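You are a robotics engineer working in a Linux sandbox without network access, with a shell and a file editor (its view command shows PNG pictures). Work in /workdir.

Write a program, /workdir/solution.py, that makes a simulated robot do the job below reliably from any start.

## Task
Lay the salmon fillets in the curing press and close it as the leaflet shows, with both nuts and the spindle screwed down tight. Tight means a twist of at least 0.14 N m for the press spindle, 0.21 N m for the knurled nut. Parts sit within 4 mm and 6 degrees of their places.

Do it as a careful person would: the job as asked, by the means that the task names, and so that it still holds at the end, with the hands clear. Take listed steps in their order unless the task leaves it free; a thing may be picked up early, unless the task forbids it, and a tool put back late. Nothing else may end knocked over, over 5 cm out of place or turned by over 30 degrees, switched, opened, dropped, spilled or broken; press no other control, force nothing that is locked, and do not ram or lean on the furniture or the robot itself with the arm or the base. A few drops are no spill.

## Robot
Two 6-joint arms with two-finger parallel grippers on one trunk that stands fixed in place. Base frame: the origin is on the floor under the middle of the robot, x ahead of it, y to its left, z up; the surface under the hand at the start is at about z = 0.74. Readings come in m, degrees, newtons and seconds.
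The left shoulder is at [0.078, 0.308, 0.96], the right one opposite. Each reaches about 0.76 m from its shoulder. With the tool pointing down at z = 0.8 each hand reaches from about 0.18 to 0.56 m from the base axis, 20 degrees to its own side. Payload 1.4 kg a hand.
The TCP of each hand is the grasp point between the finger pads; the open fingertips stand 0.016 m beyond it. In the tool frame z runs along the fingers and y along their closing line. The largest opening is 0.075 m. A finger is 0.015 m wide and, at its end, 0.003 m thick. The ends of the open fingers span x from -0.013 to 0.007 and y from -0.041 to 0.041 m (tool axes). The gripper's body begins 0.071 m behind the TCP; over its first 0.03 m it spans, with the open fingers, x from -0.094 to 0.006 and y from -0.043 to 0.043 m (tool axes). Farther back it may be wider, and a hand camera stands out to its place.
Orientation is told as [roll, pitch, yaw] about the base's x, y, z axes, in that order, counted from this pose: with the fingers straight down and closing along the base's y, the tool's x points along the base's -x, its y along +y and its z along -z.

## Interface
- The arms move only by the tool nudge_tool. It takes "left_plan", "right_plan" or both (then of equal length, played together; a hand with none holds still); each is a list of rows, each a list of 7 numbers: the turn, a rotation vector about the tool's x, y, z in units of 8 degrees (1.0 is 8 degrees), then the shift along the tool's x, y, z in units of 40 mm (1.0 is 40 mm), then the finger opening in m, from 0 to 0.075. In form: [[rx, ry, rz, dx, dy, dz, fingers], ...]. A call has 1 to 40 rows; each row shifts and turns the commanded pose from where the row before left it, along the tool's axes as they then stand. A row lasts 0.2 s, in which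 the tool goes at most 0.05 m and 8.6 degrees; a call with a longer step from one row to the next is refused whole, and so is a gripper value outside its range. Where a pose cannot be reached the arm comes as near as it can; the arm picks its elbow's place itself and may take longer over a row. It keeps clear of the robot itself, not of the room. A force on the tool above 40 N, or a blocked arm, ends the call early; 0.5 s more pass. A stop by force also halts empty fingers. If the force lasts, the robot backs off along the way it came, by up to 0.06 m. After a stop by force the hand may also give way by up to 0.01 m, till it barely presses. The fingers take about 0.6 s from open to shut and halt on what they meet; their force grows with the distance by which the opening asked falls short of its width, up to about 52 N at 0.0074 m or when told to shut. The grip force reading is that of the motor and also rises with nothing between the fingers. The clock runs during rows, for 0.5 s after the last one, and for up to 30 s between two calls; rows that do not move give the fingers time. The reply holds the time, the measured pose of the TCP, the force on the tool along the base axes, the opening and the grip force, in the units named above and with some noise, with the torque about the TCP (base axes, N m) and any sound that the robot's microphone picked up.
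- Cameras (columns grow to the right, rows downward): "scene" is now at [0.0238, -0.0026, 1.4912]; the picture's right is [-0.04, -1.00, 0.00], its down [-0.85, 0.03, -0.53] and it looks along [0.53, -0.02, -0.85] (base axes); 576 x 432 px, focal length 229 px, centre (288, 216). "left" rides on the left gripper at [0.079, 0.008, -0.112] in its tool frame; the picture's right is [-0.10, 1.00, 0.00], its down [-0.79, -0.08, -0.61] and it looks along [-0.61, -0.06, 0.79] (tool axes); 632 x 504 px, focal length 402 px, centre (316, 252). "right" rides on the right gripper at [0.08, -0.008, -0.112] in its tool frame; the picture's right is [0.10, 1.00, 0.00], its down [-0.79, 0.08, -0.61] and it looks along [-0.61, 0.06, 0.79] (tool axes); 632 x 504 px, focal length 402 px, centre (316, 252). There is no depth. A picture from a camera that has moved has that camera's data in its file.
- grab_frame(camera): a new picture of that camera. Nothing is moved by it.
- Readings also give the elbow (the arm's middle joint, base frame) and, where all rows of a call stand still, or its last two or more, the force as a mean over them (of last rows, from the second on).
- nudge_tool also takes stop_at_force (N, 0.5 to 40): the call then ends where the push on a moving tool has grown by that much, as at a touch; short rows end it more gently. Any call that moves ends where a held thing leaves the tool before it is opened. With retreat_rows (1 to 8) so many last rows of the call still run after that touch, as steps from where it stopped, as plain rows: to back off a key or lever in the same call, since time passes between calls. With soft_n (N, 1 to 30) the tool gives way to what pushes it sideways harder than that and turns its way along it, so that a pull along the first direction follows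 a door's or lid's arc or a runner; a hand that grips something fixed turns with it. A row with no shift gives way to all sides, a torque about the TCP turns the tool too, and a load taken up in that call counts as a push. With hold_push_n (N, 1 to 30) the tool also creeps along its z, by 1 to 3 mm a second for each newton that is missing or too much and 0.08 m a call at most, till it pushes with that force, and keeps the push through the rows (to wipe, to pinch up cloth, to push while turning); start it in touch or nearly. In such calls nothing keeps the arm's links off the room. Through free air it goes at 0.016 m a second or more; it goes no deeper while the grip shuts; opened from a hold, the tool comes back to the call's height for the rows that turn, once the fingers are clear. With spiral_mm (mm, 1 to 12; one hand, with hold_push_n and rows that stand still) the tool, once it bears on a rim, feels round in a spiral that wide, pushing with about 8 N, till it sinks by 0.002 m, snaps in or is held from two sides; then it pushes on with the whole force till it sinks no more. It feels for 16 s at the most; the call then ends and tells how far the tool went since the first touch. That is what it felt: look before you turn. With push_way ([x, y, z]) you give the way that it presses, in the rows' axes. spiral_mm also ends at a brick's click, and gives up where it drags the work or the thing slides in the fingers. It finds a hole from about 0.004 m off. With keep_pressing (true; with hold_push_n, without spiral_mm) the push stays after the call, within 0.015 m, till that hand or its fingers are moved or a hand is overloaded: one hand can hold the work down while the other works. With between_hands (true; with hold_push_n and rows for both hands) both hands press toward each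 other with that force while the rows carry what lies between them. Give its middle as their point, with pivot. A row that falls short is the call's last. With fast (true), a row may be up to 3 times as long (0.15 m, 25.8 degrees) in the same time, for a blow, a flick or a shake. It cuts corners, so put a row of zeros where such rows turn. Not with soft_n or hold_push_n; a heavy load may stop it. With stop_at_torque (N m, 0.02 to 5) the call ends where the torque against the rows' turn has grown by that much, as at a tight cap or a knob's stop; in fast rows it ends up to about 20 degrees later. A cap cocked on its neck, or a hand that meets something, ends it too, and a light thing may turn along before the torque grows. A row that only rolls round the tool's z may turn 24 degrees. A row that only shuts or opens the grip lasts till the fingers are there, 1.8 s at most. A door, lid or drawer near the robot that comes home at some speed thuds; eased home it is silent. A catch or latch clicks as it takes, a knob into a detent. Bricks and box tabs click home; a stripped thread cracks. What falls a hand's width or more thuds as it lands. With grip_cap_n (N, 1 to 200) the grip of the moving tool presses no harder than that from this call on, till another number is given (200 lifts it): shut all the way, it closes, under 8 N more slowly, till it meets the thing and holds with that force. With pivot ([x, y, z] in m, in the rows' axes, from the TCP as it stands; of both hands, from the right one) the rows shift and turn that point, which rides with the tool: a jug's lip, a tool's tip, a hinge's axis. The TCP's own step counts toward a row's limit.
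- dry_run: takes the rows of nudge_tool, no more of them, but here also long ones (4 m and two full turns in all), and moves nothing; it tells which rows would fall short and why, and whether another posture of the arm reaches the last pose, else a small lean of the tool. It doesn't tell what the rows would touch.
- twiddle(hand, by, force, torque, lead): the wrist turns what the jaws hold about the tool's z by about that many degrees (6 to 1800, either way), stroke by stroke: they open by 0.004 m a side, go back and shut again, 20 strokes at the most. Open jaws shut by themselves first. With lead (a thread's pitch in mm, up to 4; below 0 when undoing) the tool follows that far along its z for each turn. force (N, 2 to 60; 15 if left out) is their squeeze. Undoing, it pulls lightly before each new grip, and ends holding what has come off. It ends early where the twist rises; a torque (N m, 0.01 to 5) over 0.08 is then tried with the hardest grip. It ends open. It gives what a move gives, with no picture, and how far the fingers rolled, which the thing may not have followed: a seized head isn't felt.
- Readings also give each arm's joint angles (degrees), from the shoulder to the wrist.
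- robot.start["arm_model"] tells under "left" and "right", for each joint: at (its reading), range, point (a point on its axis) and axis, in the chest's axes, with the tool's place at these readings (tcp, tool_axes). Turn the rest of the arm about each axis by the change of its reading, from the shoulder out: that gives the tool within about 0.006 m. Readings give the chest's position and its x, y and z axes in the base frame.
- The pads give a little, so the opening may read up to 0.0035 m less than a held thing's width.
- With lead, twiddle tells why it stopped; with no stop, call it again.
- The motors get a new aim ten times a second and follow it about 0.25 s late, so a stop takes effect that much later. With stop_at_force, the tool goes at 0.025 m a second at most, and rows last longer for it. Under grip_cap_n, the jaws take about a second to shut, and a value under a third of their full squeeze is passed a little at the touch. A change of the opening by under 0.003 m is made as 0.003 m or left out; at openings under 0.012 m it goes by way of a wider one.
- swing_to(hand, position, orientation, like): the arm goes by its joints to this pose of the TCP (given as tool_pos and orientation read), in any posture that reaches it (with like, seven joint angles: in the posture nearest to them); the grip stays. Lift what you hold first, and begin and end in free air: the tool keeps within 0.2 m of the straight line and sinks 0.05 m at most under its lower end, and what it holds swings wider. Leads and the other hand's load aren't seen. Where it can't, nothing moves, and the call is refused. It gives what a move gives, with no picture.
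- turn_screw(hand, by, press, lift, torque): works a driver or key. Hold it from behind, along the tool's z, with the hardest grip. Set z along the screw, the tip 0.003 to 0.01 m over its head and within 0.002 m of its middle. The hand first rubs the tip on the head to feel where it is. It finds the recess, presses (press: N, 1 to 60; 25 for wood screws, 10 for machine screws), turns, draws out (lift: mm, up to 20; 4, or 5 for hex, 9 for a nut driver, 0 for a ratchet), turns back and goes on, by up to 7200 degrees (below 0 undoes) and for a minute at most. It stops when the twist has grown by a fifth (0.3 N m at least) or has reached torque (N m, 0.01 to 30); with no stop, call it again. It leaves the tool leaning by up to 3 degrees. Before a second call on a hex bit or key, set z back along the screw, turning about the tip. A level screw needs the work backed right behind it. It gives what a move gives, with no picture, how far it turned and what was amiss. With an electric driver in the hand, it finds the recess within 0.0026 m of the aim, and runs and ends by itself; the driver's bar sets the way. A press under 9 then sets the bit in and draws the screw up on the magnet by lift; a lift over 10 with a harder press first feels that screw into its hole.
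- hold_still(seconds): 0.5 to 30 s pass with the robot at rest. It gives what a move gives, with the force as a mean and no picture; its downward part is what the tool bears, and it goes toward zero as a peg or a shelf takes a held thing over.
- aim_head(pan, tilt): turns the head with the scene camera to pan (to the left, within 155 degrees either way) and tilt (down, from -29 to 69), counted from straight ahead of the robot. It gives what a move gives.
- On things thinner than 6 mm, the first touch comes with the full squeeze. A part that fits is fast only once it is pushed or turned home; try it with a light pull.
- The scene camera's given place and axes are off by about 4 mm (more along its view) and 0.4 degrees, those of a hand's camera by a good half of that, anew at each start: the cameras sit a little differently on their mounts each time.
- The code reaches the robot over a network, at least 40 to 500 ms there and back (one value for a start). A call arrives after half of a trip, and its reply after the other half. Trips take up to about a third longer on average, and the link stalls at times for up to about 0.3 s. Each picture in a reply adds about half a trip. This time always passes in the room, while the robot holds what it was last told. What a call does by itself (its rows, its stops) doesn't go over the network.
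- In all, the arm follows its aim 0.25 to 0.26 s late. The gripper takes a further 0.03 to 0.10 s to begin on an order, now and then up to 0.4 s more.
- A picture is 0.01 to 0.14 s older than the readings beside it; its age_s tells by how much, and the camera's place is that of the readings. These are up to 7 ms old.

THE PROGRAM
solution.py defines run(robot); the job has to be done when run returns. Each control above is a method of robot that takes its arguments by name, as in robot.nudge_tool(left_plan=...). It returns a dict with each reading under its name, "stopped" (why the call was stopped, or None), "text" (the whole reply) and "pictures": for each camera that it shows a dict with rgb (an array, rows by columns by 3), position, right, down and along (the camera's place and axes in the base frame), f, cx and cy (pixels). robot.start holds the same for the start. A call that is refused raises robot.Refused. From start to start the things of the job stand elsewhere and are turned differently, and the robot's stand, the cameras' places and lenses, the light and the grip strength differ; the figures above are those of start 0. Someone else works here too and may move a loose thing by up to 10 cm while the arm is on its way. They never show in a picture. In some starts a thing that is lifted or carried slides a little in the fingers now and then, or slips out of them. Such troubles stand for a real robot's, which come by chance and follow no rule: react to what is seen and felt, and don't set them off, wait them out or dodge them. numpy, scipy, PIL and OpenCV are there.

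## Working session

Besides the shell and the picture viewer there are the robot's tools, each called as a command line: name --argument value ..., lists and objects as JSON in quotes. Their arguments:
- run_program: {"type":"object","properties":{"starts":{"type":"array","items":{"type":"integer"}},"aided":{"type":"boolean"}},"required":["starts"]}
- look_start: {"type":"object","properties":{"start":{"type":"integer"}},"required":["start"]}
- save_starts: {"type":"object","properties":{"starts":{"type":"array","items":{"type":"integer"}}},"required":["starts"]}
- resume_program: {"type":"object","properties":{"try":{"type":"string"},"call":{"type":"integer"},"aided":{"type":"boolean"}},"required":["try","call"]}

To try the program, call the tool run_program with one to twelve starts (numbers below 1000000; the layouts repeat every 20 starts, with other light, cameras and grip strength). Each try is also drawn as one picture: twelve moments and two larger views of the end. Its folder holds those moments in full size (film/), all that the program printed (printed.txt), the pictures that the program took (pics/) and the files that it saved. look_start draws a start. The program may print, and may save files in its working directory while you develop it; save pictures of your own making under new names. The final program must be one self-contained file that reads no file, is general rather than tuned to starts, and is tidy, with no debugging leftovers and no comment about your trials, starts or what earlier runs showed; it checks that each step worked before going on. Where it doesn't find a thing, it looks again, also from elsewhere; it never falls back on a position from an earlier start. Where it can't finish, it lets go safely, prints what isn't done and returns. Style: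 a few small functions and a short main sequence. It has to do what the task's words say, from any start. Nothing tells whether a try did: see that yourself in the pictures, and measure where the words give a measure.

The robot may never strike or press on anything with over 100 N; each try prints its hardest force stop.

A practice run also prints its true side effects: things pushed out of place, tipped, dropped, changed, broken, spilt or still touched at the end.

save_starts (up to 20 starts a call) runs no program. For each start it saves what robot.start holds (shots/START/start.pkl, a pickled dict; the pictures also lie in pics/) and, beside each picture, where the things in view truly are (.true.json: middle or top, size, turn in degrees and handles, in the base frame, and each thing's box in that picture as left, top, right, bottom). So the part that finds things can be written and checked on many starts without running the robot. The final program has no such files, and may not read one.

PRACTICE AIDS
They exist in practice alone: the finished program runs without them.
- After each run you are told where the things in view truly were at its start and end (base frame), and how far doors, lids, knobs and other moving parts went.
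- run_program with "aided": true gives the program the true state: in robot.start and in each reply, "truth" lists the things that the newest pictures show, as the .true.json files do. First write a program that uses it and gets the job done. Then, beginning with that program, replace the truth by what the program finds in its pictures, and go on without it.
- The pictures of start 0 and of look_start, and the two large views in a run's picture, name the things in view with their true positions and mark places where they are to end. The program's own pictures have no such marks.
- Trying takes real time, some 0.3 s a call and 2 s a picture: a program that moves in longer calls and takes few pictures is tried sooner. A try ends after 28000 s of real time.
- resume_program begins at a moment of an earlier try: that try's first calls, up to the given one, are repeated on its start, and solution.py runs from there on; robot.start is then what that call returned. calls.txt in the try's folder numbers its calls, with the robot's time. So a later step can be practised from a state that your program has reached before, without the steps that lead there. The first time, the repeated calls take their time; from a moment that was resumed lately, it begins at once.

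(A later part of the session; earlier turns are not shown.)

```bash
cd /workdir && cat src/f_*.py
```

```text
# ---------------------------------------------------------------- clearance and routes

@functools.cache
def hand_spheres(opening):
    """Spheres on the gripper, in the tool's frame: rows of x, y, z, radius and the clearance wanted."""
    points = [*skin_of(slab(100, 86, -90, -71, '', x=-44)[0], .013)]
    for sections in (finger(opening, side) for side in ENDS):
        for a, b, c, d in [*sections, *(sections[1:] + sections[:-1]) / 2]:
            count = 2 + int((a - d)[0] / .009)
            points += [*np.linspace(a, d, count), *np.linspace(b, c, count)]
    spheres = np.vstack([np.c_[points, np.zeros(len(points))],
                         np.linspace([-.044, 0, -.115, .03], [-.044, 0, -.166, .03], 4),
                         np.linspace([-.015, 0, -.115, .008], [.07, 0, -.112, .008], 8),
                         [[.08, y, -.112, .017] for y in (-.008, .008)]])
    return np.c_[spheres, .002 + .045 * np.minimum(norm(spheres[:, :3] - [0, 0, .016], axis=1), .2)]


def spine(links):
    """Points along the middle of the forearm, the wrist and the hand."""
    return np.vstack([apply(links[2], np.linspace([.06, 0, .06], [.22, 0, .06], 6)), apply(links[3], [[0, 0, 0], [0, 0, -.04]]),
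                      apply(links[4], [[.03, 0, 0], [.06, 0, 0]]),
                      apply(links[6], [[-.044, 0, -.14], [-.044, 0, -.08], [0, 0, 0], [.05, 0, -.112]])])


class Space:
    """An arm's obstacles: the table, the parts, and the other arm if it stays beside.
    One part may be left out, or taken to lie at another pose."""

    def __init__(self, world, arm, without=None, at=None, beside=False):
        bodies = [(thing.kind, thing.pose) for thing in world.things if thing is not without and thing.carrier is not arm]
        bodies += [] if at is None else [(without.kind, at)]
        self.arm, self.bodies = arm, [(kind, T[:3, 3], inv(T)) for kind, T in bodies]
        self.other = np.vstack([spine(arm.other.links(q)) for q in (arm.other.q, *arm.other.ahead)]) if beside else 9 * UP

    def gaps(self, spheres):
        """The distance to the table and to each near part, as a share of what is wanted. A fillet gives a little."""
        points, radii, wanted = spheres[:, :3], spheres[:, 3], spheres[:, 4]
        low, high = points.min(0), points.max(0)
        gaps = [((points[:, 2] - TABLE - radii) / wanted).min()]
        for kind, centre, back in self.bodies:
            if norm(centre - np.clip(centre, low, high)) < kind.radius + .06:
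                local = apply(back, points)
                k = (abs(local - kind.box[0]) - kind.box[1]).max(1) < radii + 3 * wanted
                if k.any():
                    gaps.append(((kind.distance(local[k]) + .002 * (kind is FILLET) - radii[k]) / wanted[k]).min())
        return np.array(gaps)

    def clearances(self, q, opening, load=None):
        """The same for the whole arm and its load. The fingertips may all but brush the ground."""
        links = shift(z=.002) @ self.arm.stance() @ self.arm.links(q + self.arm.slack(q))
        hand, middle = hand_spheres(round(opening, 3)), spine(links)
        spheres = [np.c_[apply(links[6], hand[:, :3]), hand[:, 3:]], np.c_[middle[:10], np.tile([.036, .01], (10, 1))]]
        if load:
            skin = apply(load.place, load.kind.skin)
            spheres.append(np.c_[apply(links[6], skin), 0 * skin[:, 0], .004 + .04 * norm(skin, axis=1)])
        apart = norm(middle[:, None] - self.other, axis=-1).min()
        return np.r_[self.gaps(np.vstack(spheres)), (apart - .13) / .015]

    def room(self, path, opening, load):
        return min((self.clearances(q, opening, load).min() for q in path), default=9)

    def crowding(self, q, opening):
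        gaps = self.clearances(q, opening)
        return (np.maximum(0, 2.5 - gaps) ** 3).sum() / 4 if gaps.min() > .4 else np.inf

    def open_above(self, T, opening, load):
        path = climb(self.arm, T, max(TABLE + .22, T[2, 3] + .04))
        return path is not None and self.room(path, opening, load) > .45


def strain(q):
    """The cost of a posture near the arm's limits."""
    if q is None:
        return np.inf
    return (max(0, 50 - q[2]) / 25) ** 2 + (q[5] / 120) ** 2 * .3 + (q[5] / 120) ** 8 + ((q[4] - 90) / 80) ** 4 + (q[3] / 90) ** 8


def climb(arm, T, z):
    """Joint angles on the way from T up to the height z. Where the reach ends, the hand tips outward, then draws back."""
    path, give = [], 0
    outward = shift(*T[:3, 3]) @ spin('z', heading(T[:3, 3] - arm.shoulder))
    for rise in np.linspace(0, z - T[2, 3], 2 + int((z - T[2, 3]) / .02))[1:] if z > T[2, 3] else []:
        while True:
            q = arm.joints(outward @ shift(-.005 * max(0, give - 12), 0, rise) @ spin('y', -1.5 * min(give, 12)) @ inv(outward) @ T)
            if q is not None and q[2] > 19 + min(8, 70 * rise):
                break
            if (give := give + 1) > 50:
                return None
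        path.append(q)
    return path


def above(arm, T, height):
    """The pose that the arm comes to when it climbs from T."""
    path = climb(arm, T, T[2, 3] + height)
    if path is None:
        raise Trouble(f'the {arm.name} arm cannot reach that far')
    return arm.true_pose(path[-1])


def route(world, arm, goal, opening):
    """The lowest clear way to a pose: the legs up, across and down, each as joint angles and a step."""
    space, end, best = Space(world, arm, beside=True), arm.joints(goal), (-np.inf, None)
    if end is None:
        raise Trouble(f'the {arm.name} arm cannot reach that far')
    openings = arm.width, max(arm.width, opening), max(arm.width * bool(arm.load), opening)
    for z in TABLE + np.array([0, .09, .13, .17, .21, .25, .29, .33]):
        up, down = climb(arm, arm.tool, z), climb(arm, goal, z)
        if up is not None and down is not None:
            a, b = [arm.q, *up][-1], [end, *down][-1]
            legs = up, list(np.linspace(a, b, 3 + int(abs(b - a).max() / 2.5))), [end, *down][-2::-1]
            rooms = [space.room(leg, width, arm.load) for leg, width in zip(legs, openings)]
            worth = min(rooms[1], 2.5 * rooms[2], 2.5) + min(3 * rooms[0], 1)
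            clear = rooms[1] > min(1, space.room([a], openings[1], arm.load) - .1) and rooms[2] > .4
            if clear and worth > best[0] + .05:
                best = worth, [(leg, top * np.clip(room / 2, .4, 1)) for leg, room, top in zip(legs, rooms, (.025, .04, .025))]
            if worth == 3.5:
                break
    if best[1] is None:
        raise Trouble(f'the {arm.name} arm has no clear way')
    return best[1] if best[1][2][0] else best[1][:2]


# ---------------------------------------------------------------- grips

def sites(width, low, high, spots=((0, 0),), turns=(0,), cost=0):
    """Where a part is gripped (mm): at spots, across a width, with the fingertips down to low and the pads
    touching up to high. At turn 0 the fingers close along the part's y."""
    return [(cost + (x / 60) ** 2 * (len(spots) > 1), shift(x / 1000, y / 1000, (low + high) / 2000) @ spin('z', turn),
             width / 1000, (high - low) / 1000) for x, y in spots for turn in turns]


HOVER = .035
PAD = np.array([(x, 0, z) for z in range(-4, 17, 2) for x in np.linspace(np.interp(-z, -FINGER_Z, FINGER_BACK), 6.8, 5)]) / 1000
TILTS = (-30, -15, 0, 10, 20, 30, 38, 45, 50, 54, 58)
SITES = {
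    DISH: sites(2.5, 12, 36, [(x, 57.75) for x in (-30, 0, 30)], (0, 180)) + sites(2.5, 12, 36, [(90.75, 0)], (90, 270), 1),
    RACK: sites(3, 32, 58, [(84.2, 0)], (90, 270)) + sites(32, 32, 58, [(84.2, 0)], (0, 180), 1),
    SACHET: [site for low in (3, 6, 8) for site in sites(22, low, 16, [(x, 0) for x in (-12, 0, 12)], cost=(low / 6) ** 2)],
    FILLET: [site for x in (0, -8, 8, -16, 16) for low in (4, 8, 12) for site in sites(48, low, 24, [(x, 0)], cost=(x / 7) ** 2 + low / 8)],
    LEMON: sites(42, 2, 10), CUCUMBER: sites(41, 2, 10), CAP: sites(37, 2, 14),
    PLATE: sites(27.5, 10, 26, turns=range(0, 180, 15)),
    BEAM: sites(38, 2, 20, [(x, 0) for x in (-95, -75, -50, -25, 0, 25, 50, 75, 95)]),
    COLLAR: sites(28, 1.5, 9), NUT: sites(30, 4, 16), SPINDLE: sites(44, 60, 75, turns=(0, 15, 30, 45))}
LYING_SITES = sites(44, 14, 34, [(5, 0)], (0, 180))

# Site and tool count from the thing, final is the tool's pose counted from the seat.
Grip = collections.namedtuple('Grip', 'cost arm site tool width final opening', defaults=(None, None))


@functools.cache
def grip_at(depth, tilt, swing):
    """The tool's pose in a site's frame, tilted about the closing line, which is level but may be swung."""
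    R = spin('z', swing) @ spin('y', -tilt) @ DOWNWARD
    pad = apply(R, PAD)
    middle = pad[pad[:, 2] < pad[:, 2].min() + depth].mean(0)
    return shift(-middle[0], -middle[1], -depth / 2 - pad[:, 2].min()) @ R


def grips(arms, kind, pose, rough=False):
    """Ways to hold a thing that lies at this pose, cheapest first. Rough ones may be swung."""
    base, places = np.eye(4), SITES[kind]
    if lean(pose) > 45:
        base, places = inv(pose) @ shift(*apply(pose, [0, 0, .0625])[:2], TABLE) @ spin('z', heading(pose[:3, 2])), LYING_SITES
    swings = (0, -15, 15, -30, 30, -42, 42) if rough and kind in (FILLET, SACHET, SPINDLE) else (0,)
    return sorted((Grip(cost + (tilt / 45) ** 2 + (tilt < 0) + (swing / 15) ** 2, arm, base @ site,
                        base @ site @ grip_at(depth, tilt, swing), width + .0004 * abs(swing))
                   for cost, site, width, depth in places for tilt in TILTS for swing in swings for arm in arms),
                  key=lambda grip: grip.cost)


def best_pose(space, poses, openings, spares, limit=30):
    """The cheapest of these tool poses that has room, and reach for some spare moves: cost, index, opening."""
    arm, best = space.arm, (limit, None, None)
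    for cost, i, q in sorted((strain(q), i, q) for i, q in enumerate(map(arm.joints, poses))):
        if cost >= best[0]:
            break
        if all(arm.joints(spare @ poses[i]) is not None for spare in spares):
            best = min([best] + [(cost + space.crowding(q, opening), i, opening) for opening in openings], key=lambda b: b[0])
    return best


def placings(world, arms, thing, pose, task):
    """The grips of a thing that lies at this pose which can bring it to its seat, cheapest and untried first."""
    goal, spaces, found = task.goal(), {arm: Space(world, arm, thing) for arm in arms}, []
    turns = [spin('z', turn) for turn in range(0, 360, 180 if thing.kind.period == 180 else 15)]
    spares = [shift(.006, 0, task.hover)] + [goal @ spin('z', -60) @ inv(goal) @ shift(.003, 0, .008)] * bool(task.torque)
    spares += [shift(.004, 0, task.hover) @ goal @ spin('y', 4 * end) @ inv(goal) for end in ENDS if thing.kind is BEAM]
    for grip in grips(arms, thing.kind, pose):
        space, load = spaces[grip.arm], Thing(thing.kind, inv(grip.tool))
        cost, i, _ = best_pose(space, [goal @ turn @ grip.tool for turn in turns], [grip.width + .005], spares)
        if i is not None and space.open_above(shift(z=task.hover) @ goal @ turns[i] @ grip.tool, grip.width, load):
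            final = turns[i] @ grip.tool
            cost += 2 * sum(arm is grip.arm and np.allclose(tried, final, atol=.01) for arm, tried in task.tried)
            found.append(grip._replace(cost=grip.cost + cost, final=final))
    return sorted(found, key=lambda grip: grip.cost)


def choose(world, thing, pose, options, limit=30):
    """The best of these grips that can take the thing where it lies, if any."""
    spaces, best = {arm: Space(world, arm, thing, pose) for arm in {grip.arm for grip in options}}, None
    turns = [spin('z', turn) for turn in range(0, 360, 360 if lean(pose) > 45 else thing.kind.period or 15)]
    spare = shift(.002, 0, .045 if thing.kind is SPINDLE and lean(pose) < 45 else .02)
    for grip in itertools.takewhile(lambda grip: grip.cost < limit, options):
        space, openings = spaces[grip.arm], [min(grip.width + gap, OPEN) for gap in (.0045, .007, .013, .022)]
        cost, i, opening = best_pose(space, [pose @ turn @ grip.tool for turn in turns], openings, [spare], limit - grip.cost)
        if i is not None and space.open_above(pose @ turns[i] @ grip.tool, opening, None):
            limit = grip.cost + cost
            best = grip._replace(cost=limit, site=turns[i] @ grip.site, tool=turns[i] @ grip.tool, opening=opening)
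    return best


# ---------------------------------------------------------------- handier places

def awkward(arm, kind, T):
    """The cost of a place on the table: things lie best at a handy distance, pointing at the shoulder."""
    way = T[:3, 3] - arm.shoulder
    turn = wrap(heading(T[:3, 2 if lean(T) > 45 else 0]) - heading(way), 360 if kind is SPINDLE else kind.period or 1)
    return ((norm(way[:2]) - .38) / .08) ** 2 + (turn / 35) ** 2


def elbow_room(world, space, kind, T):
    """The least distance of a thing at T from the table's edge and from other things."""
    skin = apply(T, kind.skin)
    inside = min(cv2.pointPolygonTest(world.rim, p[:2], True) for p in apply(T, skin_of(kind.body, 1)))
    return min(inside, .02 * space.gaps(np.c_[skin, np.tile([0, .02], (len(skin), 1))])[1:].min(initial=3))


def free_spot(world, arm, task):
    """The place on the table for the arm's load from which it is best taken to its seat."""
    thing, space, found = arm.load, Space(world, arm), []
    kind = thing.kind
    rest = min((kind.rests[0] @ spin('z', side - heading(thing.place[1])) for side in (90, 270)),
               key=lambda T: (T @ inv(thing.place))[2, 2])
    options = placings(world, (arm, arm.other), thing, shift(z=TABLE) @ rest, task)
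    takers = {grip.arm: grip.cost for grip in options[::-1]} or {arm: 0}
    spots = [shift(*arm.shoulder[:2], TABLE) @ spin('z', azimuth) @ shift(radius) @ spin('z', turn) @ rest
             for radius in np.arange(.3, .66, .035) for azimuth in range(-63, 64, 7) for turn in range(0, 360, 20)]
    places = collections.Counter()
    for T in sorted(spots, key=lambda T: min(cost + awkward(taker, kind, T) for taker, cost in takers.items())):
        tool, place = T @ inv(thing.place), (*T[:2, 3] // .03, heading(T[:3, 0]) // 30 * bool(kind.period))
        q = arm.joints(shift(z=.004) @ tool)
        if places[place] < 3 and strain(q) < 3 and (room := elbow_room(world, space, kind, T)) > .008:
            cost = strain(q) + max(0, 3 - room / .012) ** 2 + space.crowding(q, arm.width + .012)
            if cost < np.inf and space.open_above(shift(z=.02) @ tool, arm.width, thing):
                grip = choose(world, thing, T, options)
                found.append((cost + (grip.cost if grip else 40 + awkward(arm, kind, T)), T))
                places[place] += 1
        if len(found) > (25 if any(cost < 30 for cost, _ in found) else 120):
            break
    if not found:
        raise Trouble(f'there is no place to set the {kind.name} down')
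    return min(found, key=lambda item: item[0])[1]


def touches(arm, point, rolls):
    """Tool poses that set the closed fingertips' lowest edge on a point."""
    for tilt, roll, aside in itertools.product((25, 35, 45, 52, 57, 61, 65), rolls, (0, -25, 25, -50, 50)):
        T = hand_pose((0, 0, 0), heading(point - arm.shoulder) + aside, tilt, roll)
        tips = apply(T, [finger(0, side)[0] for side in ENDS]).reshape(-1, 3)
        yield shift(*point - tips[tips[:, 2] < tips[:, 2].min() + .0005].mean(0)) @ T


def pulls(arm, thing):
    """Ways to draw a thing with the fingertips: a cost, the point where they catch it and the legs of their path.
    The beam is hooked by a hole, other things behind their far edge or as near to that as the arm gets."""
    def leg(degrees, length):
        return spin('z', degrees)[:3, 0] * length
    if thing.kind is BEAM:
        ways = [leg(degrees, length) for degrees in range(0, 360, 30) for length in (.05, .1, .15)]
        for end, first, second in itertools.product(ENDS, ways, ways):
            if first @ second > 0:
                yield 10 * (norm(first) + norm(second)), apply(thing.pose, [end * STUD_X / 1000, 0, .02]), (first, second)
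        return
    skin = apply(thing.pose, np.vstack([skin_of(size, .003) for size in thing.kind.solids]))
    middle = skin.mean(0)
    for aside, short, length in itertools.product(range(-100, 101, 25), np.arange(0, .045, .007), (.03, .05, .08, .12)):
        way = leg(heading(arm.shoulder - middle) + aside, 1)
        strip = skin[abs(np.cross(skin - middle, way)[:, 2]) < .005]
        point = middle + way * (((strip - middle) @ way).min() - .008 + short)
        yield 200 * short + (aside / 30) ** 2 + 30 * max(0, length - .08), np.r_[point[:2], strip[:, 2].max()], (way * length,)


def trail(thing, point, legs):
    """The poses that the thing takes as it is drawn; the beam follows its hook like a trailer."""
    T, poses = thing.pose, []
    for step in (leg / count for leg in legs for count in [round(norm(leg) / .01)] for _ in range(count)):
        tail = (T[:3, 3] - point) * [1, 1, 0]
        turn = np.degrees(np.cross(step, tail)[2] / norm(tail) / .19) if thing.kind is BEAM else 0
        T, point = shift(*point + step) @ spin('z', turn) @ shift(*-point) @ T, point + step
        poses.append(T)
    return poses


def clear_pulls(world, arms, thing):
    """The pulls that have room, handiest first: the arm, the tool's pose at the catch, the legs, the thing's last pose."""
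    spaces, starts = {arm: Space(world, arm, thing) for arm in arms}, {}
    options = [(cost + awkward(arm, thing.kind, poses[-1]), arm, point, legs, poses) for arm in arms
               for cost, point, legs in pulls(arm, thing) if norm((point - arm.shoulder)[:2]) < .77
               for poses in [trail(thing, point, legs)]]
    least = min(.005, elbow_room(world, spaces[arms[0]], thing.kind, thing.pose) - .001)
    for _, arm, point, legs, poses in sorted(options, key=lambda option: option[0]):
        space = spaces[arm]

        def cost(T):
            q = arm.joints(T)
            return np.inf if q is None or arm.joints(shift(z=.012) @ T) is None else strain(q) + space.crowding(q, 0)
        if (key := (arm, *point)) not in starts:
            found = [(cost(T), T) for T in touches(arm, point, (0, -45, 45) + (-90, 90) * (thing.kind is not BEAM))]
            starts[key] = [T for c, T in sorted(found, key=lambda item: item[0]) if c < np.inf and space.open_above(T, 0, None)]
        if starts[key] and all(elbow_room(world, space, thing.kind, T) > least for T in poses[::-1]):
            for T in starts[key][:12]:
                if all(cost(shift(*move) @ T) < np.inf for move in np.cumsum(np.repeat(legs, 3, 0) / 3, 0)):
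                    yield arm, T, legs, poses[-1]
                    break


def choose_pull(world, arms, thing):
    """The handiest pull after which the thing can be gripped, or else has the freest way to the robot."""
    found = []
    for pull in itertools.islice(clear_pulls(world, arms, thing), 40):
        arm, _, _, end = pull
        if len(found) < 12 and choose(world, thing, end, grips(arms, thing.kind, end, True), 12):
            return pull
        way = spin('z', heading(arm.shoulder - end[:3, 3]))[:3, 0]
        room = min(elbow_room(world, Space(world, arm, thing), thing.kind, shift(*way * far) @ end) for far in (.02, .04, .06))
        found.append((min(room, .008), pull))
    if not found:
        raise Trouble(f'the {thing.kind.name} is out of reach')
    return max(found, key=lambda item: item[0])[1]
```

```bash
cd /workdir && cat src/g_*.py src/h_*.py
```

```text
# ---------------------------------------------------------------- looking

STOCK = (BASE, LEAFLET, DISH, BOARD, PLATE, RACK, BEAM, BLOCK, FILLET, FILLET, LEMON, LEMON, CUCUMBER, CUCUMBER,
         COLLAR, COLLAR, NUT, NUT, SPINDLE, SACHET, CAP)


def viewpoint(arm, target, distance, tilt, roll=0., above=18., aside=0.):
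    """The pose from which the hand camera sees the target so many degrees above its picture's middle."""
    angle = np.radians(38 - above)
    seen = arm.mount[:3, 3] + distance * np.array([-np.sin(angle), 0, np.cos(angle)])
    for more in range(0, 40, 3):
        T = hand_pose((0, 0, 0), heading(np.subtract(target, arm.shoulder)) + aside, tilt + more, roll)
        T = shift(*np.subtract(target, apply(T, seen))) @ T
        if strain(arm.joints(T)) < 1.5:
            break
    return T


def doubt_after(world, arm, q, thing):
    """How unsure (mm) the thing's pose would still be after a picture taken at these joint angles.
    Over the table's level that pose counts from the base."""
    eye, base = copy.copy(arm), world.of(BASE)[0]
    eye.q, eye.width = q, OPEN
    sight = Sight(arm.sample, eye)
    eye.mask_hand(sight)
    arm.other.mask_hand(sight)
    info, known = sight.promise(thing, world.things), world.belief.cov[np.ix_(thing.at, thing.at)]
    if thing.pose[2, 3] > TABLE + .02:
        A, H = adjoint(inv(thing.pose) @ base.pose), world.coupling(base, thing)
        unsure = A @ inv(sight.promise(base, world.things) + np.diag(spread(1.2, .4) ** -2)) @ A.T
        info, known = solve(np.eye(6) + info @ unsure, info), H @ world.belief.cov @ H.T
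    cov = inv(info + inv(known + np.diag(spread(.7, .7) ** 2)))
    return 1000 * np.sqrt(np.diag(cov) @ np.repeat([1, thing.kind.radius ** 2 / 3], 3))


def way_to_view(world, arm, thing):
    """The route to the clear pose from which the arm's camera tells most about the thing, if there is one."""
    space, target, views = Space(world, arm, beside=True), apply(thing.pose, thing.kind.box[0]), []
    for distance, tilt, roll, aside in itertools.product((.2, .26, .33, .4), (0, 25, 45), (0, -60, 60), (0, -35, 35)):
        T = viewpoint(arm, target, distance + thing.kind.radius / 2, tilt, roll, 13, aside)
        if (q := arm.joints(T)) is not None and q[2] < 145 and (cost := space.crowding(q, OPEN)) < .7:
            views.append((cost + strain(q) / 4 + abs(q - arm.q).max() / 300 + doubt_after(world, arm, q, thing), T))
    for _, T in sorted(views, key=lambda view: view[0])[:15]:
        with contextlib.suppress(Trouble):
            return route(world, arm, T, OPEN)


class Cell:
    """The robot and what it knows."""

    def __init__(self, robot):
        self.robot, self.world = robot, World()
        self.head = Head(self.world.belief)
        self.arms = [Arm(robot, name, self.world.belief) for name in ('left', 'right')]
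        self.arms[0].other, self.arms[1].other = self.arms[::-1]
        self.stock = [self.world.add(kind) for kind in STOCK]
        self.base, self.out, self.last = self.stock[0], self.arms[0], None

    def park(self, arm):
        if norm(arm.tool[:3, 3] - arm.home[:3, 3]) > .05:
            arm.travel(route(self.world, arm, arm.home, arm.opening), arm.opening)

    def go(self, arm, goal, opening=OPEN):
        """Brings one arm to a pose, with the other out of its way. A hand with a load stays shut."""
        opening = arm.opening if arm.load else opening
        self.park(arm.other)
        self.out = arm
        arm.travel(route(self.world, arm, goal, opening), opening)

    def watch(self, arm, thing):
        """Brings an empty hand to where it sees the thing well, if there is such a place."""
        if way := way_to_view(self.world, arm, thing):
            arm.travel(way, OPEN)

    def search(self, view):
        for thing in self.stock:
            if thing not in self.world.things:
                self.world.find(view, thing)
        for spindle, block in itertools.product(self.world.of(SPINDLE), self.world.of(BLOCK)):
            stands = lean(spindle.pose) < 20 and spindle.pose[2, 3] < TABLE + .01
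            if stands and norm((spindle.pose - block.pose)[:2, 3]) > .012:
                self.world.lay(block, shift(*spindle.pose[:2, 3], TABLE), 3, 15)

    def overview(self):
        for arm in sorted(self.arms, key=lambda arm: arm is self.out):
            self.park(arm)
        return View(self.robot.grab_frame(camera='scene')['pictures']['scene'], self.head)

    def locate(self, kind, near):
        """The loose thing of that kind that is nearest to a place. If none is known, it is looked for from all sides."""
        def views():
            yield self.overview()
            for target, arm in itertools.product(((.5, .05), (.42, .35), (.36, .05), (.68, .3), (.68, 0)), self.arms):
                self.go(arm, viewpoint(arm, (target[0], target[1] * arm.side, TABLE), .4, 10))
                self.look(arm)
                yield self.last
        pictures = views()
        while not (things := [thing for thing in self.world.of(kind) if not thing.carrier]):
            if (view := next(pictures, None)) is None:
                raise Trouble(f'the {kind.name} was not found')
            self.search(view)
        return min(things, key=lambda thing: norm(thing.pose[:3, 3] - near))

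    def look(self, arm, sought=None):
        """Takes a picture with the hand and brings the belief up to date; a loose part that has left its place
        is sought round it. Gives how well each thing fits."""
        view = self.last = arm.view()
        shares = self.world.review(view)
        for thing, share in shares.items():
            if not thing.carrier and thing.kind in SITES and share < (.55 if thing is sought else .3):
                plain = thing is sought or len(view.outline(thing, self.world.things)[0]) > 50
                if plain and self.world.find(view, thing, thing.pose[:3, 3]):
                    shares[thing] = 1
        return shares

    def survey(self):
        """Finds all parts from above, then learns each arm's errors from views of the press."""
        for arm in self.arms:
            for turn in (0, -25, 25):
                arm.follow([arm.joints(hand_pose((.55, .3 * arm.side, 1.1), turn, 60))], .04)
                if arm.find_mount(View(self.robot.grab_frame(camera=arm.name)['pictures'][arm.name], arm)) > .7:
                    break
            arm.follow([arm.joints(arm.home)], .04)
        self.robot.aim_head(pan=0, tilt=54)
        view = self.overview()
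        self.world.find_table(view)
        self.search(view)
        middle = apply(self.locate(BASE, np.zeros(3)).pose, [0, 0, .03])
        for arm in self.arms:
            self.go(arm, viewpoint(arm, middle, .4, 15))
            doubt = self.world.belief.cov.copy()
            self.world.measure(arm.view(), self.base, .3)
            self.world.belief.cov = doubt
            self.look(arm)
            for target in ((middle, .36, 22, 60), (middle, .36, 22, -60), ((.44, .32 * arm.side, .75), .4, 6, 0, 14),
                           ((.68, .25 * arm.side, .75), .44, 20)):
                self.go(arm, viewpoint(arm, *target))
                self.look(arm)
                self.search(self.last)


# ---------------------------------------------------------------- taking and putting

SQUEEZE = {FILLET: 5, LEMON: 4, CUCUMBER: 4, SACHET: 5}
CROSS = np.array([[1, 0, 0], [-1, 0, 0], [0, 1, 0], [0, -1, 0]])
FINGERTIPS = [0, 0, .01] + .025 * CROSS
DITHER = [(0, 0), (0, 0), (.001, 0), (-.0005, .0009), (-.0005, -.0009), (-.0015, 0), (.0008, .0013), (.0008, -.0013)]


def confirm(cell, arm, thing):
    """Looks whether the thing still lies where it was."""
    before = thing.pose
    share = cell.look(arm, thing).get(thing)
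    if share is not None and share < .45:
        cell.world.forget(thing)
        raise Trouble(f'the {thing.kind.name} is not where it was')
    if thing.kind.distance(apply(inv(before) @ thing.pose, thing.kind.skin)).max() > .008:
        raise Trouble(f'the {thing.kind.name} has moved')


def inspect(cell, thing):
    """Takes a close look at a thing, with the hand that is there already or else the one on its side."""
    arm = cell.out if norm(cell.out.tool[:3, 3] - thing.pose[:3, 3]) < .2 else cell.arms[int(thing.pose[1, 3] < cell.base.pose[1, 3])]
    cell.park(arm.other)
    cell.out = arm
    cell.watch(arm, thing)
    confirm(cell, arm, thing)


def approach(cell, arm, thing, tool, opening, height=0.):
    """Brings the tool from above to a height over a pose that counts from the thing."""
    cell.go(arm, above(arm, thing.pose @ tool, HOVER), opening)
    confirm(cell, arm, thing)
    arm.trim(above(arm, thing.pose @ tool, HOVER), FINGERTIPS, .0022)
    arm.glide(shift(z=height) @ thing.pose @ tool, .008)
    confirm(cell, arm, thing)
    arm.trim(shift(z=height) @ thing.pose @ tool, FINGERTIPS, .0015)


def rise(arm, height=HOVER):
    arm.follow(climb(arm, arm.tool, arm.tool[2, 3] + height) or [arm.q], .01)


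def take(cell, thing, grip):
    arm = grip.arm
    approach(cell, arm, thing, grip.tool, grip.opening)
    arm.jaws(0, grip_cap_n=SQUEEZE.get(thing.kind, 200))
    cell.world.attach(thing, arm, grip.site)
    arm.load, arm.grip = thing, grip
    rise(arm, HOVER + .015 * (thing.kind is SPINDLE))
    check_hold(cell, arm)


def check_hold(cell, arm, witness=False):
    """Measures how the load sits in the hand; the other hand may watch too."""
    thing = arm.load
    cell.world.unsettle(thing, .3, 1.5)
    shares = [cell.look(eye).get(thing) for eye in (arm, arm.other)[:1 + witness]]
    if not arm.holding or max([share for share in shares if share is not None], default=1) < .45:
        raise Trouble(f'the {thing.kind.name} is not in the hand as it should be')


def align(cell, arm, goal, within):
    """Brings the load to a pose, which is reckoned anew after each look."""
    thing = arm.load
    for _ in range(3):
        check_hold(cell, arm, True)
        tool, corners = goal() @ inv(thing.place), apply(thing.place, CROSS * np.maximum(thing.kind.box[1], .02))
        miss = norm(arm.miss(tool, corners), axis=1).max()
        arm.trim(tool, corners, within)
        if miss < within + .002:
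            return


def release(cell, arm, z=None):
    """Opens as far as there is room and leaves the load to rest, at the height z if that is known."""
    thing, space = arm.load, Space(cell.world, arm)
    pose, arm.load = thing.pose, None
    if z is None:
        cell.world.lay(thing, pose, 2, 3)
    else:
        cell.world.hand_over(thing, None, level(pose, z), spread((1.2, 1.2, .6), (.6, .6, 1.5)))
    arm.let_go(arm.grip.width + max(gap for gap in (.005, .009, .014)
                                    if gap < .006 or space.clearances(arm.q, arm.grip.width + gap).min() > .7))
    rise(arm)


def feel(cell, arm, goal, mouth, aside, depth):
    """Lines the load up over the goal and lets a point of it sink that much deeper, with a small wiggle."""
    thing = arm.load
    arm.glide(shift(z=.005) @ goal() @ inv(thing.place), .004)
    align(cell, arm, lambda: shift(*aside, .005) @ goal(), .0014)
    way = apply(goal(), mouth) - apply(thing.pose, mouth) + [*aside, 0]
    wiggle = [depth * np.array([.05 * i * np.cos(i), .05 * i * np.sin(i), -.3 - .07 * i]) for i in range(9)]
    arm.creep(apply(thing.place, mouth), way + [(0, 0, .002), (0, 0, 0), *wiggle, (0, 0, -depth)])
    cell.world.unsettle(cell.base, .7, .7)
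    check_hold(cell, arm, True)


def peck(cell, arm, goal, mouth):
    """Lets a point of the load find into its fit, which it enters with the load at the goal.
    While it still rides high, the hand tries again a little aside."""
    for aside in DITHER:
        feel(cell, arm, goal, mouth, aside, .006)
        if (apply(arm.load.pose, mouth) - apply(goal(), mouth))[2] < -.002:
            return
    raise Trouble(f'the {arm.load.kind.name} does not go on')


def sinks(cell, arm, seat):
    """Lowers the load to just over its seat. Gives whether all of it came down."""
    thing = arm.load
    arm.glide(seat(.0025) @ inv(thing.place), .005, True)
    check_hold(cell, arm, True)
    return (apply(inv(seat(0)) @ thing.pose, thing.kind.skin) - thing.kind.skin)[:, 2].max() < .009


def lower(cell, arm, seat, entry):
    """Lowers the load into a loose fit; where it rides on the rim, it is lifted and lined up anew."""
    thing = arm.load
    for _ in range(3):
        arm.glide(seat(entry + .006) @ inv(thing.place), .006)
        align(cell, arm, lambda: seat(entry + .006), .0013)
        if sinks(cell, arm, seat):
            corners = apply(thing.place, CROSS * np.maximum(thing.kind.box[1], .02))
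            return arm.trim(seat(.002) @ inv(thing.place), corners, .0016)
    raise Trouble(f'the {thing.kind.name} does not go down')


def put(cell, arm, task):
    """Lowers the load to its seat while the other hand watches."""
    thing, turn = arm.load, arm.grip.final @ inv(arm.grip.tool)

    def seat(z):
        return shift(z=z) @ task.goal() @ turn
    cell.go(arm, seat(task.hover) @ inv(thing.place))
    check_hold(cell, arm)
    ahead = [arm.joints(seat(0) @ spin('z', turn) @ inv(thing.place)) for turn in (0, -30, -60)[:3 if task.torque else 1]]
    arm.ahead = [q for q in ahead if q is not None]
    cell.watch(arm.other, thing)
    arm.ahead = []
    align(cell, arm, lambda: seat(task.hover), .0025)
    q = arm.joints(seat(.002) @ inv(thing.place))
    if q is None or Space(cell.world, arm).clearances(q, arm.grip.width).min() < .3:
        raise Trouble(f'the {thing.kind.name} has shifted in the hand')
    if task.torque:
        start_thread(cell, arm, seat)
        return release(cell, arm, thing.pose[2, 3])
    if thing.kind in (BEAM, COLLAR, CAP):
        far = STUD_X / 1000 * (1 if arm.grip.tool[0, 3] < 0 else -1)
        for x in (far, -far) if thing.kind is BEAM else (0,):
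            peck(cell, arm, lambda: seat(task.entry) @ shift(x) @ spin('y', 2.2 * np.sign(x)) @ shift(-x), [x, 0, 0])
        any(sinks(cell, arm, seat) for _ in range(3))
    else:
        lower(cell, arm, seat, task.entry)
    release(cell, arm, seat(0)[2, 3])
    cell.look(arm.other)


def set_down(cell, arm, task):
    """Lays the load on a free part of the table."""
    spot = free_spot(cell.world, arm, task)
    cell.go(arm, above(arm, spot @ inv(arm.load.place), .02))
    check_hold(cell, arm)
    arm.glide(spot @ inv(arm.load.place), .006, True)
    release(cell, arm)


def draw(cell, thing):
    """Draws a thing that cannot be gripped closer with the closed fingertips."""
    arm, catch, legs, end = choose_pull(cell.world, cell.arms, thing)
    tool = inv(thing.pose) @ catch
    approach(cell, arm, thing, tool, 0, .004)
    down = shift(z=-.006 if thing.kind is BEAM else -.004) @ thing.pose @ tool
    arm.follow(arm.line(down, *(shift(*move) @ down for move in np.cumsum(legs, 0))), .007, True)
    rise(arm)
    cell.world.lay(thing, end, 10, 10)
    cell.world.forget(thing)
    cell.world.find(arm.view(), thing, end[:3, 3])


def empty_hands(cell, task):
    """Gets both hands empty after a trouble."""
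    for arm in cell.arms:
        if arm.load and arm.holding:
            set_down(cell, arm, task)
        elif arm.load:
            thing, arm.load = arm.load, None
            cell.world.lay(thing, level(thing.pose, TABLE), 10, 10)
            cell.world.forget(thing)
```

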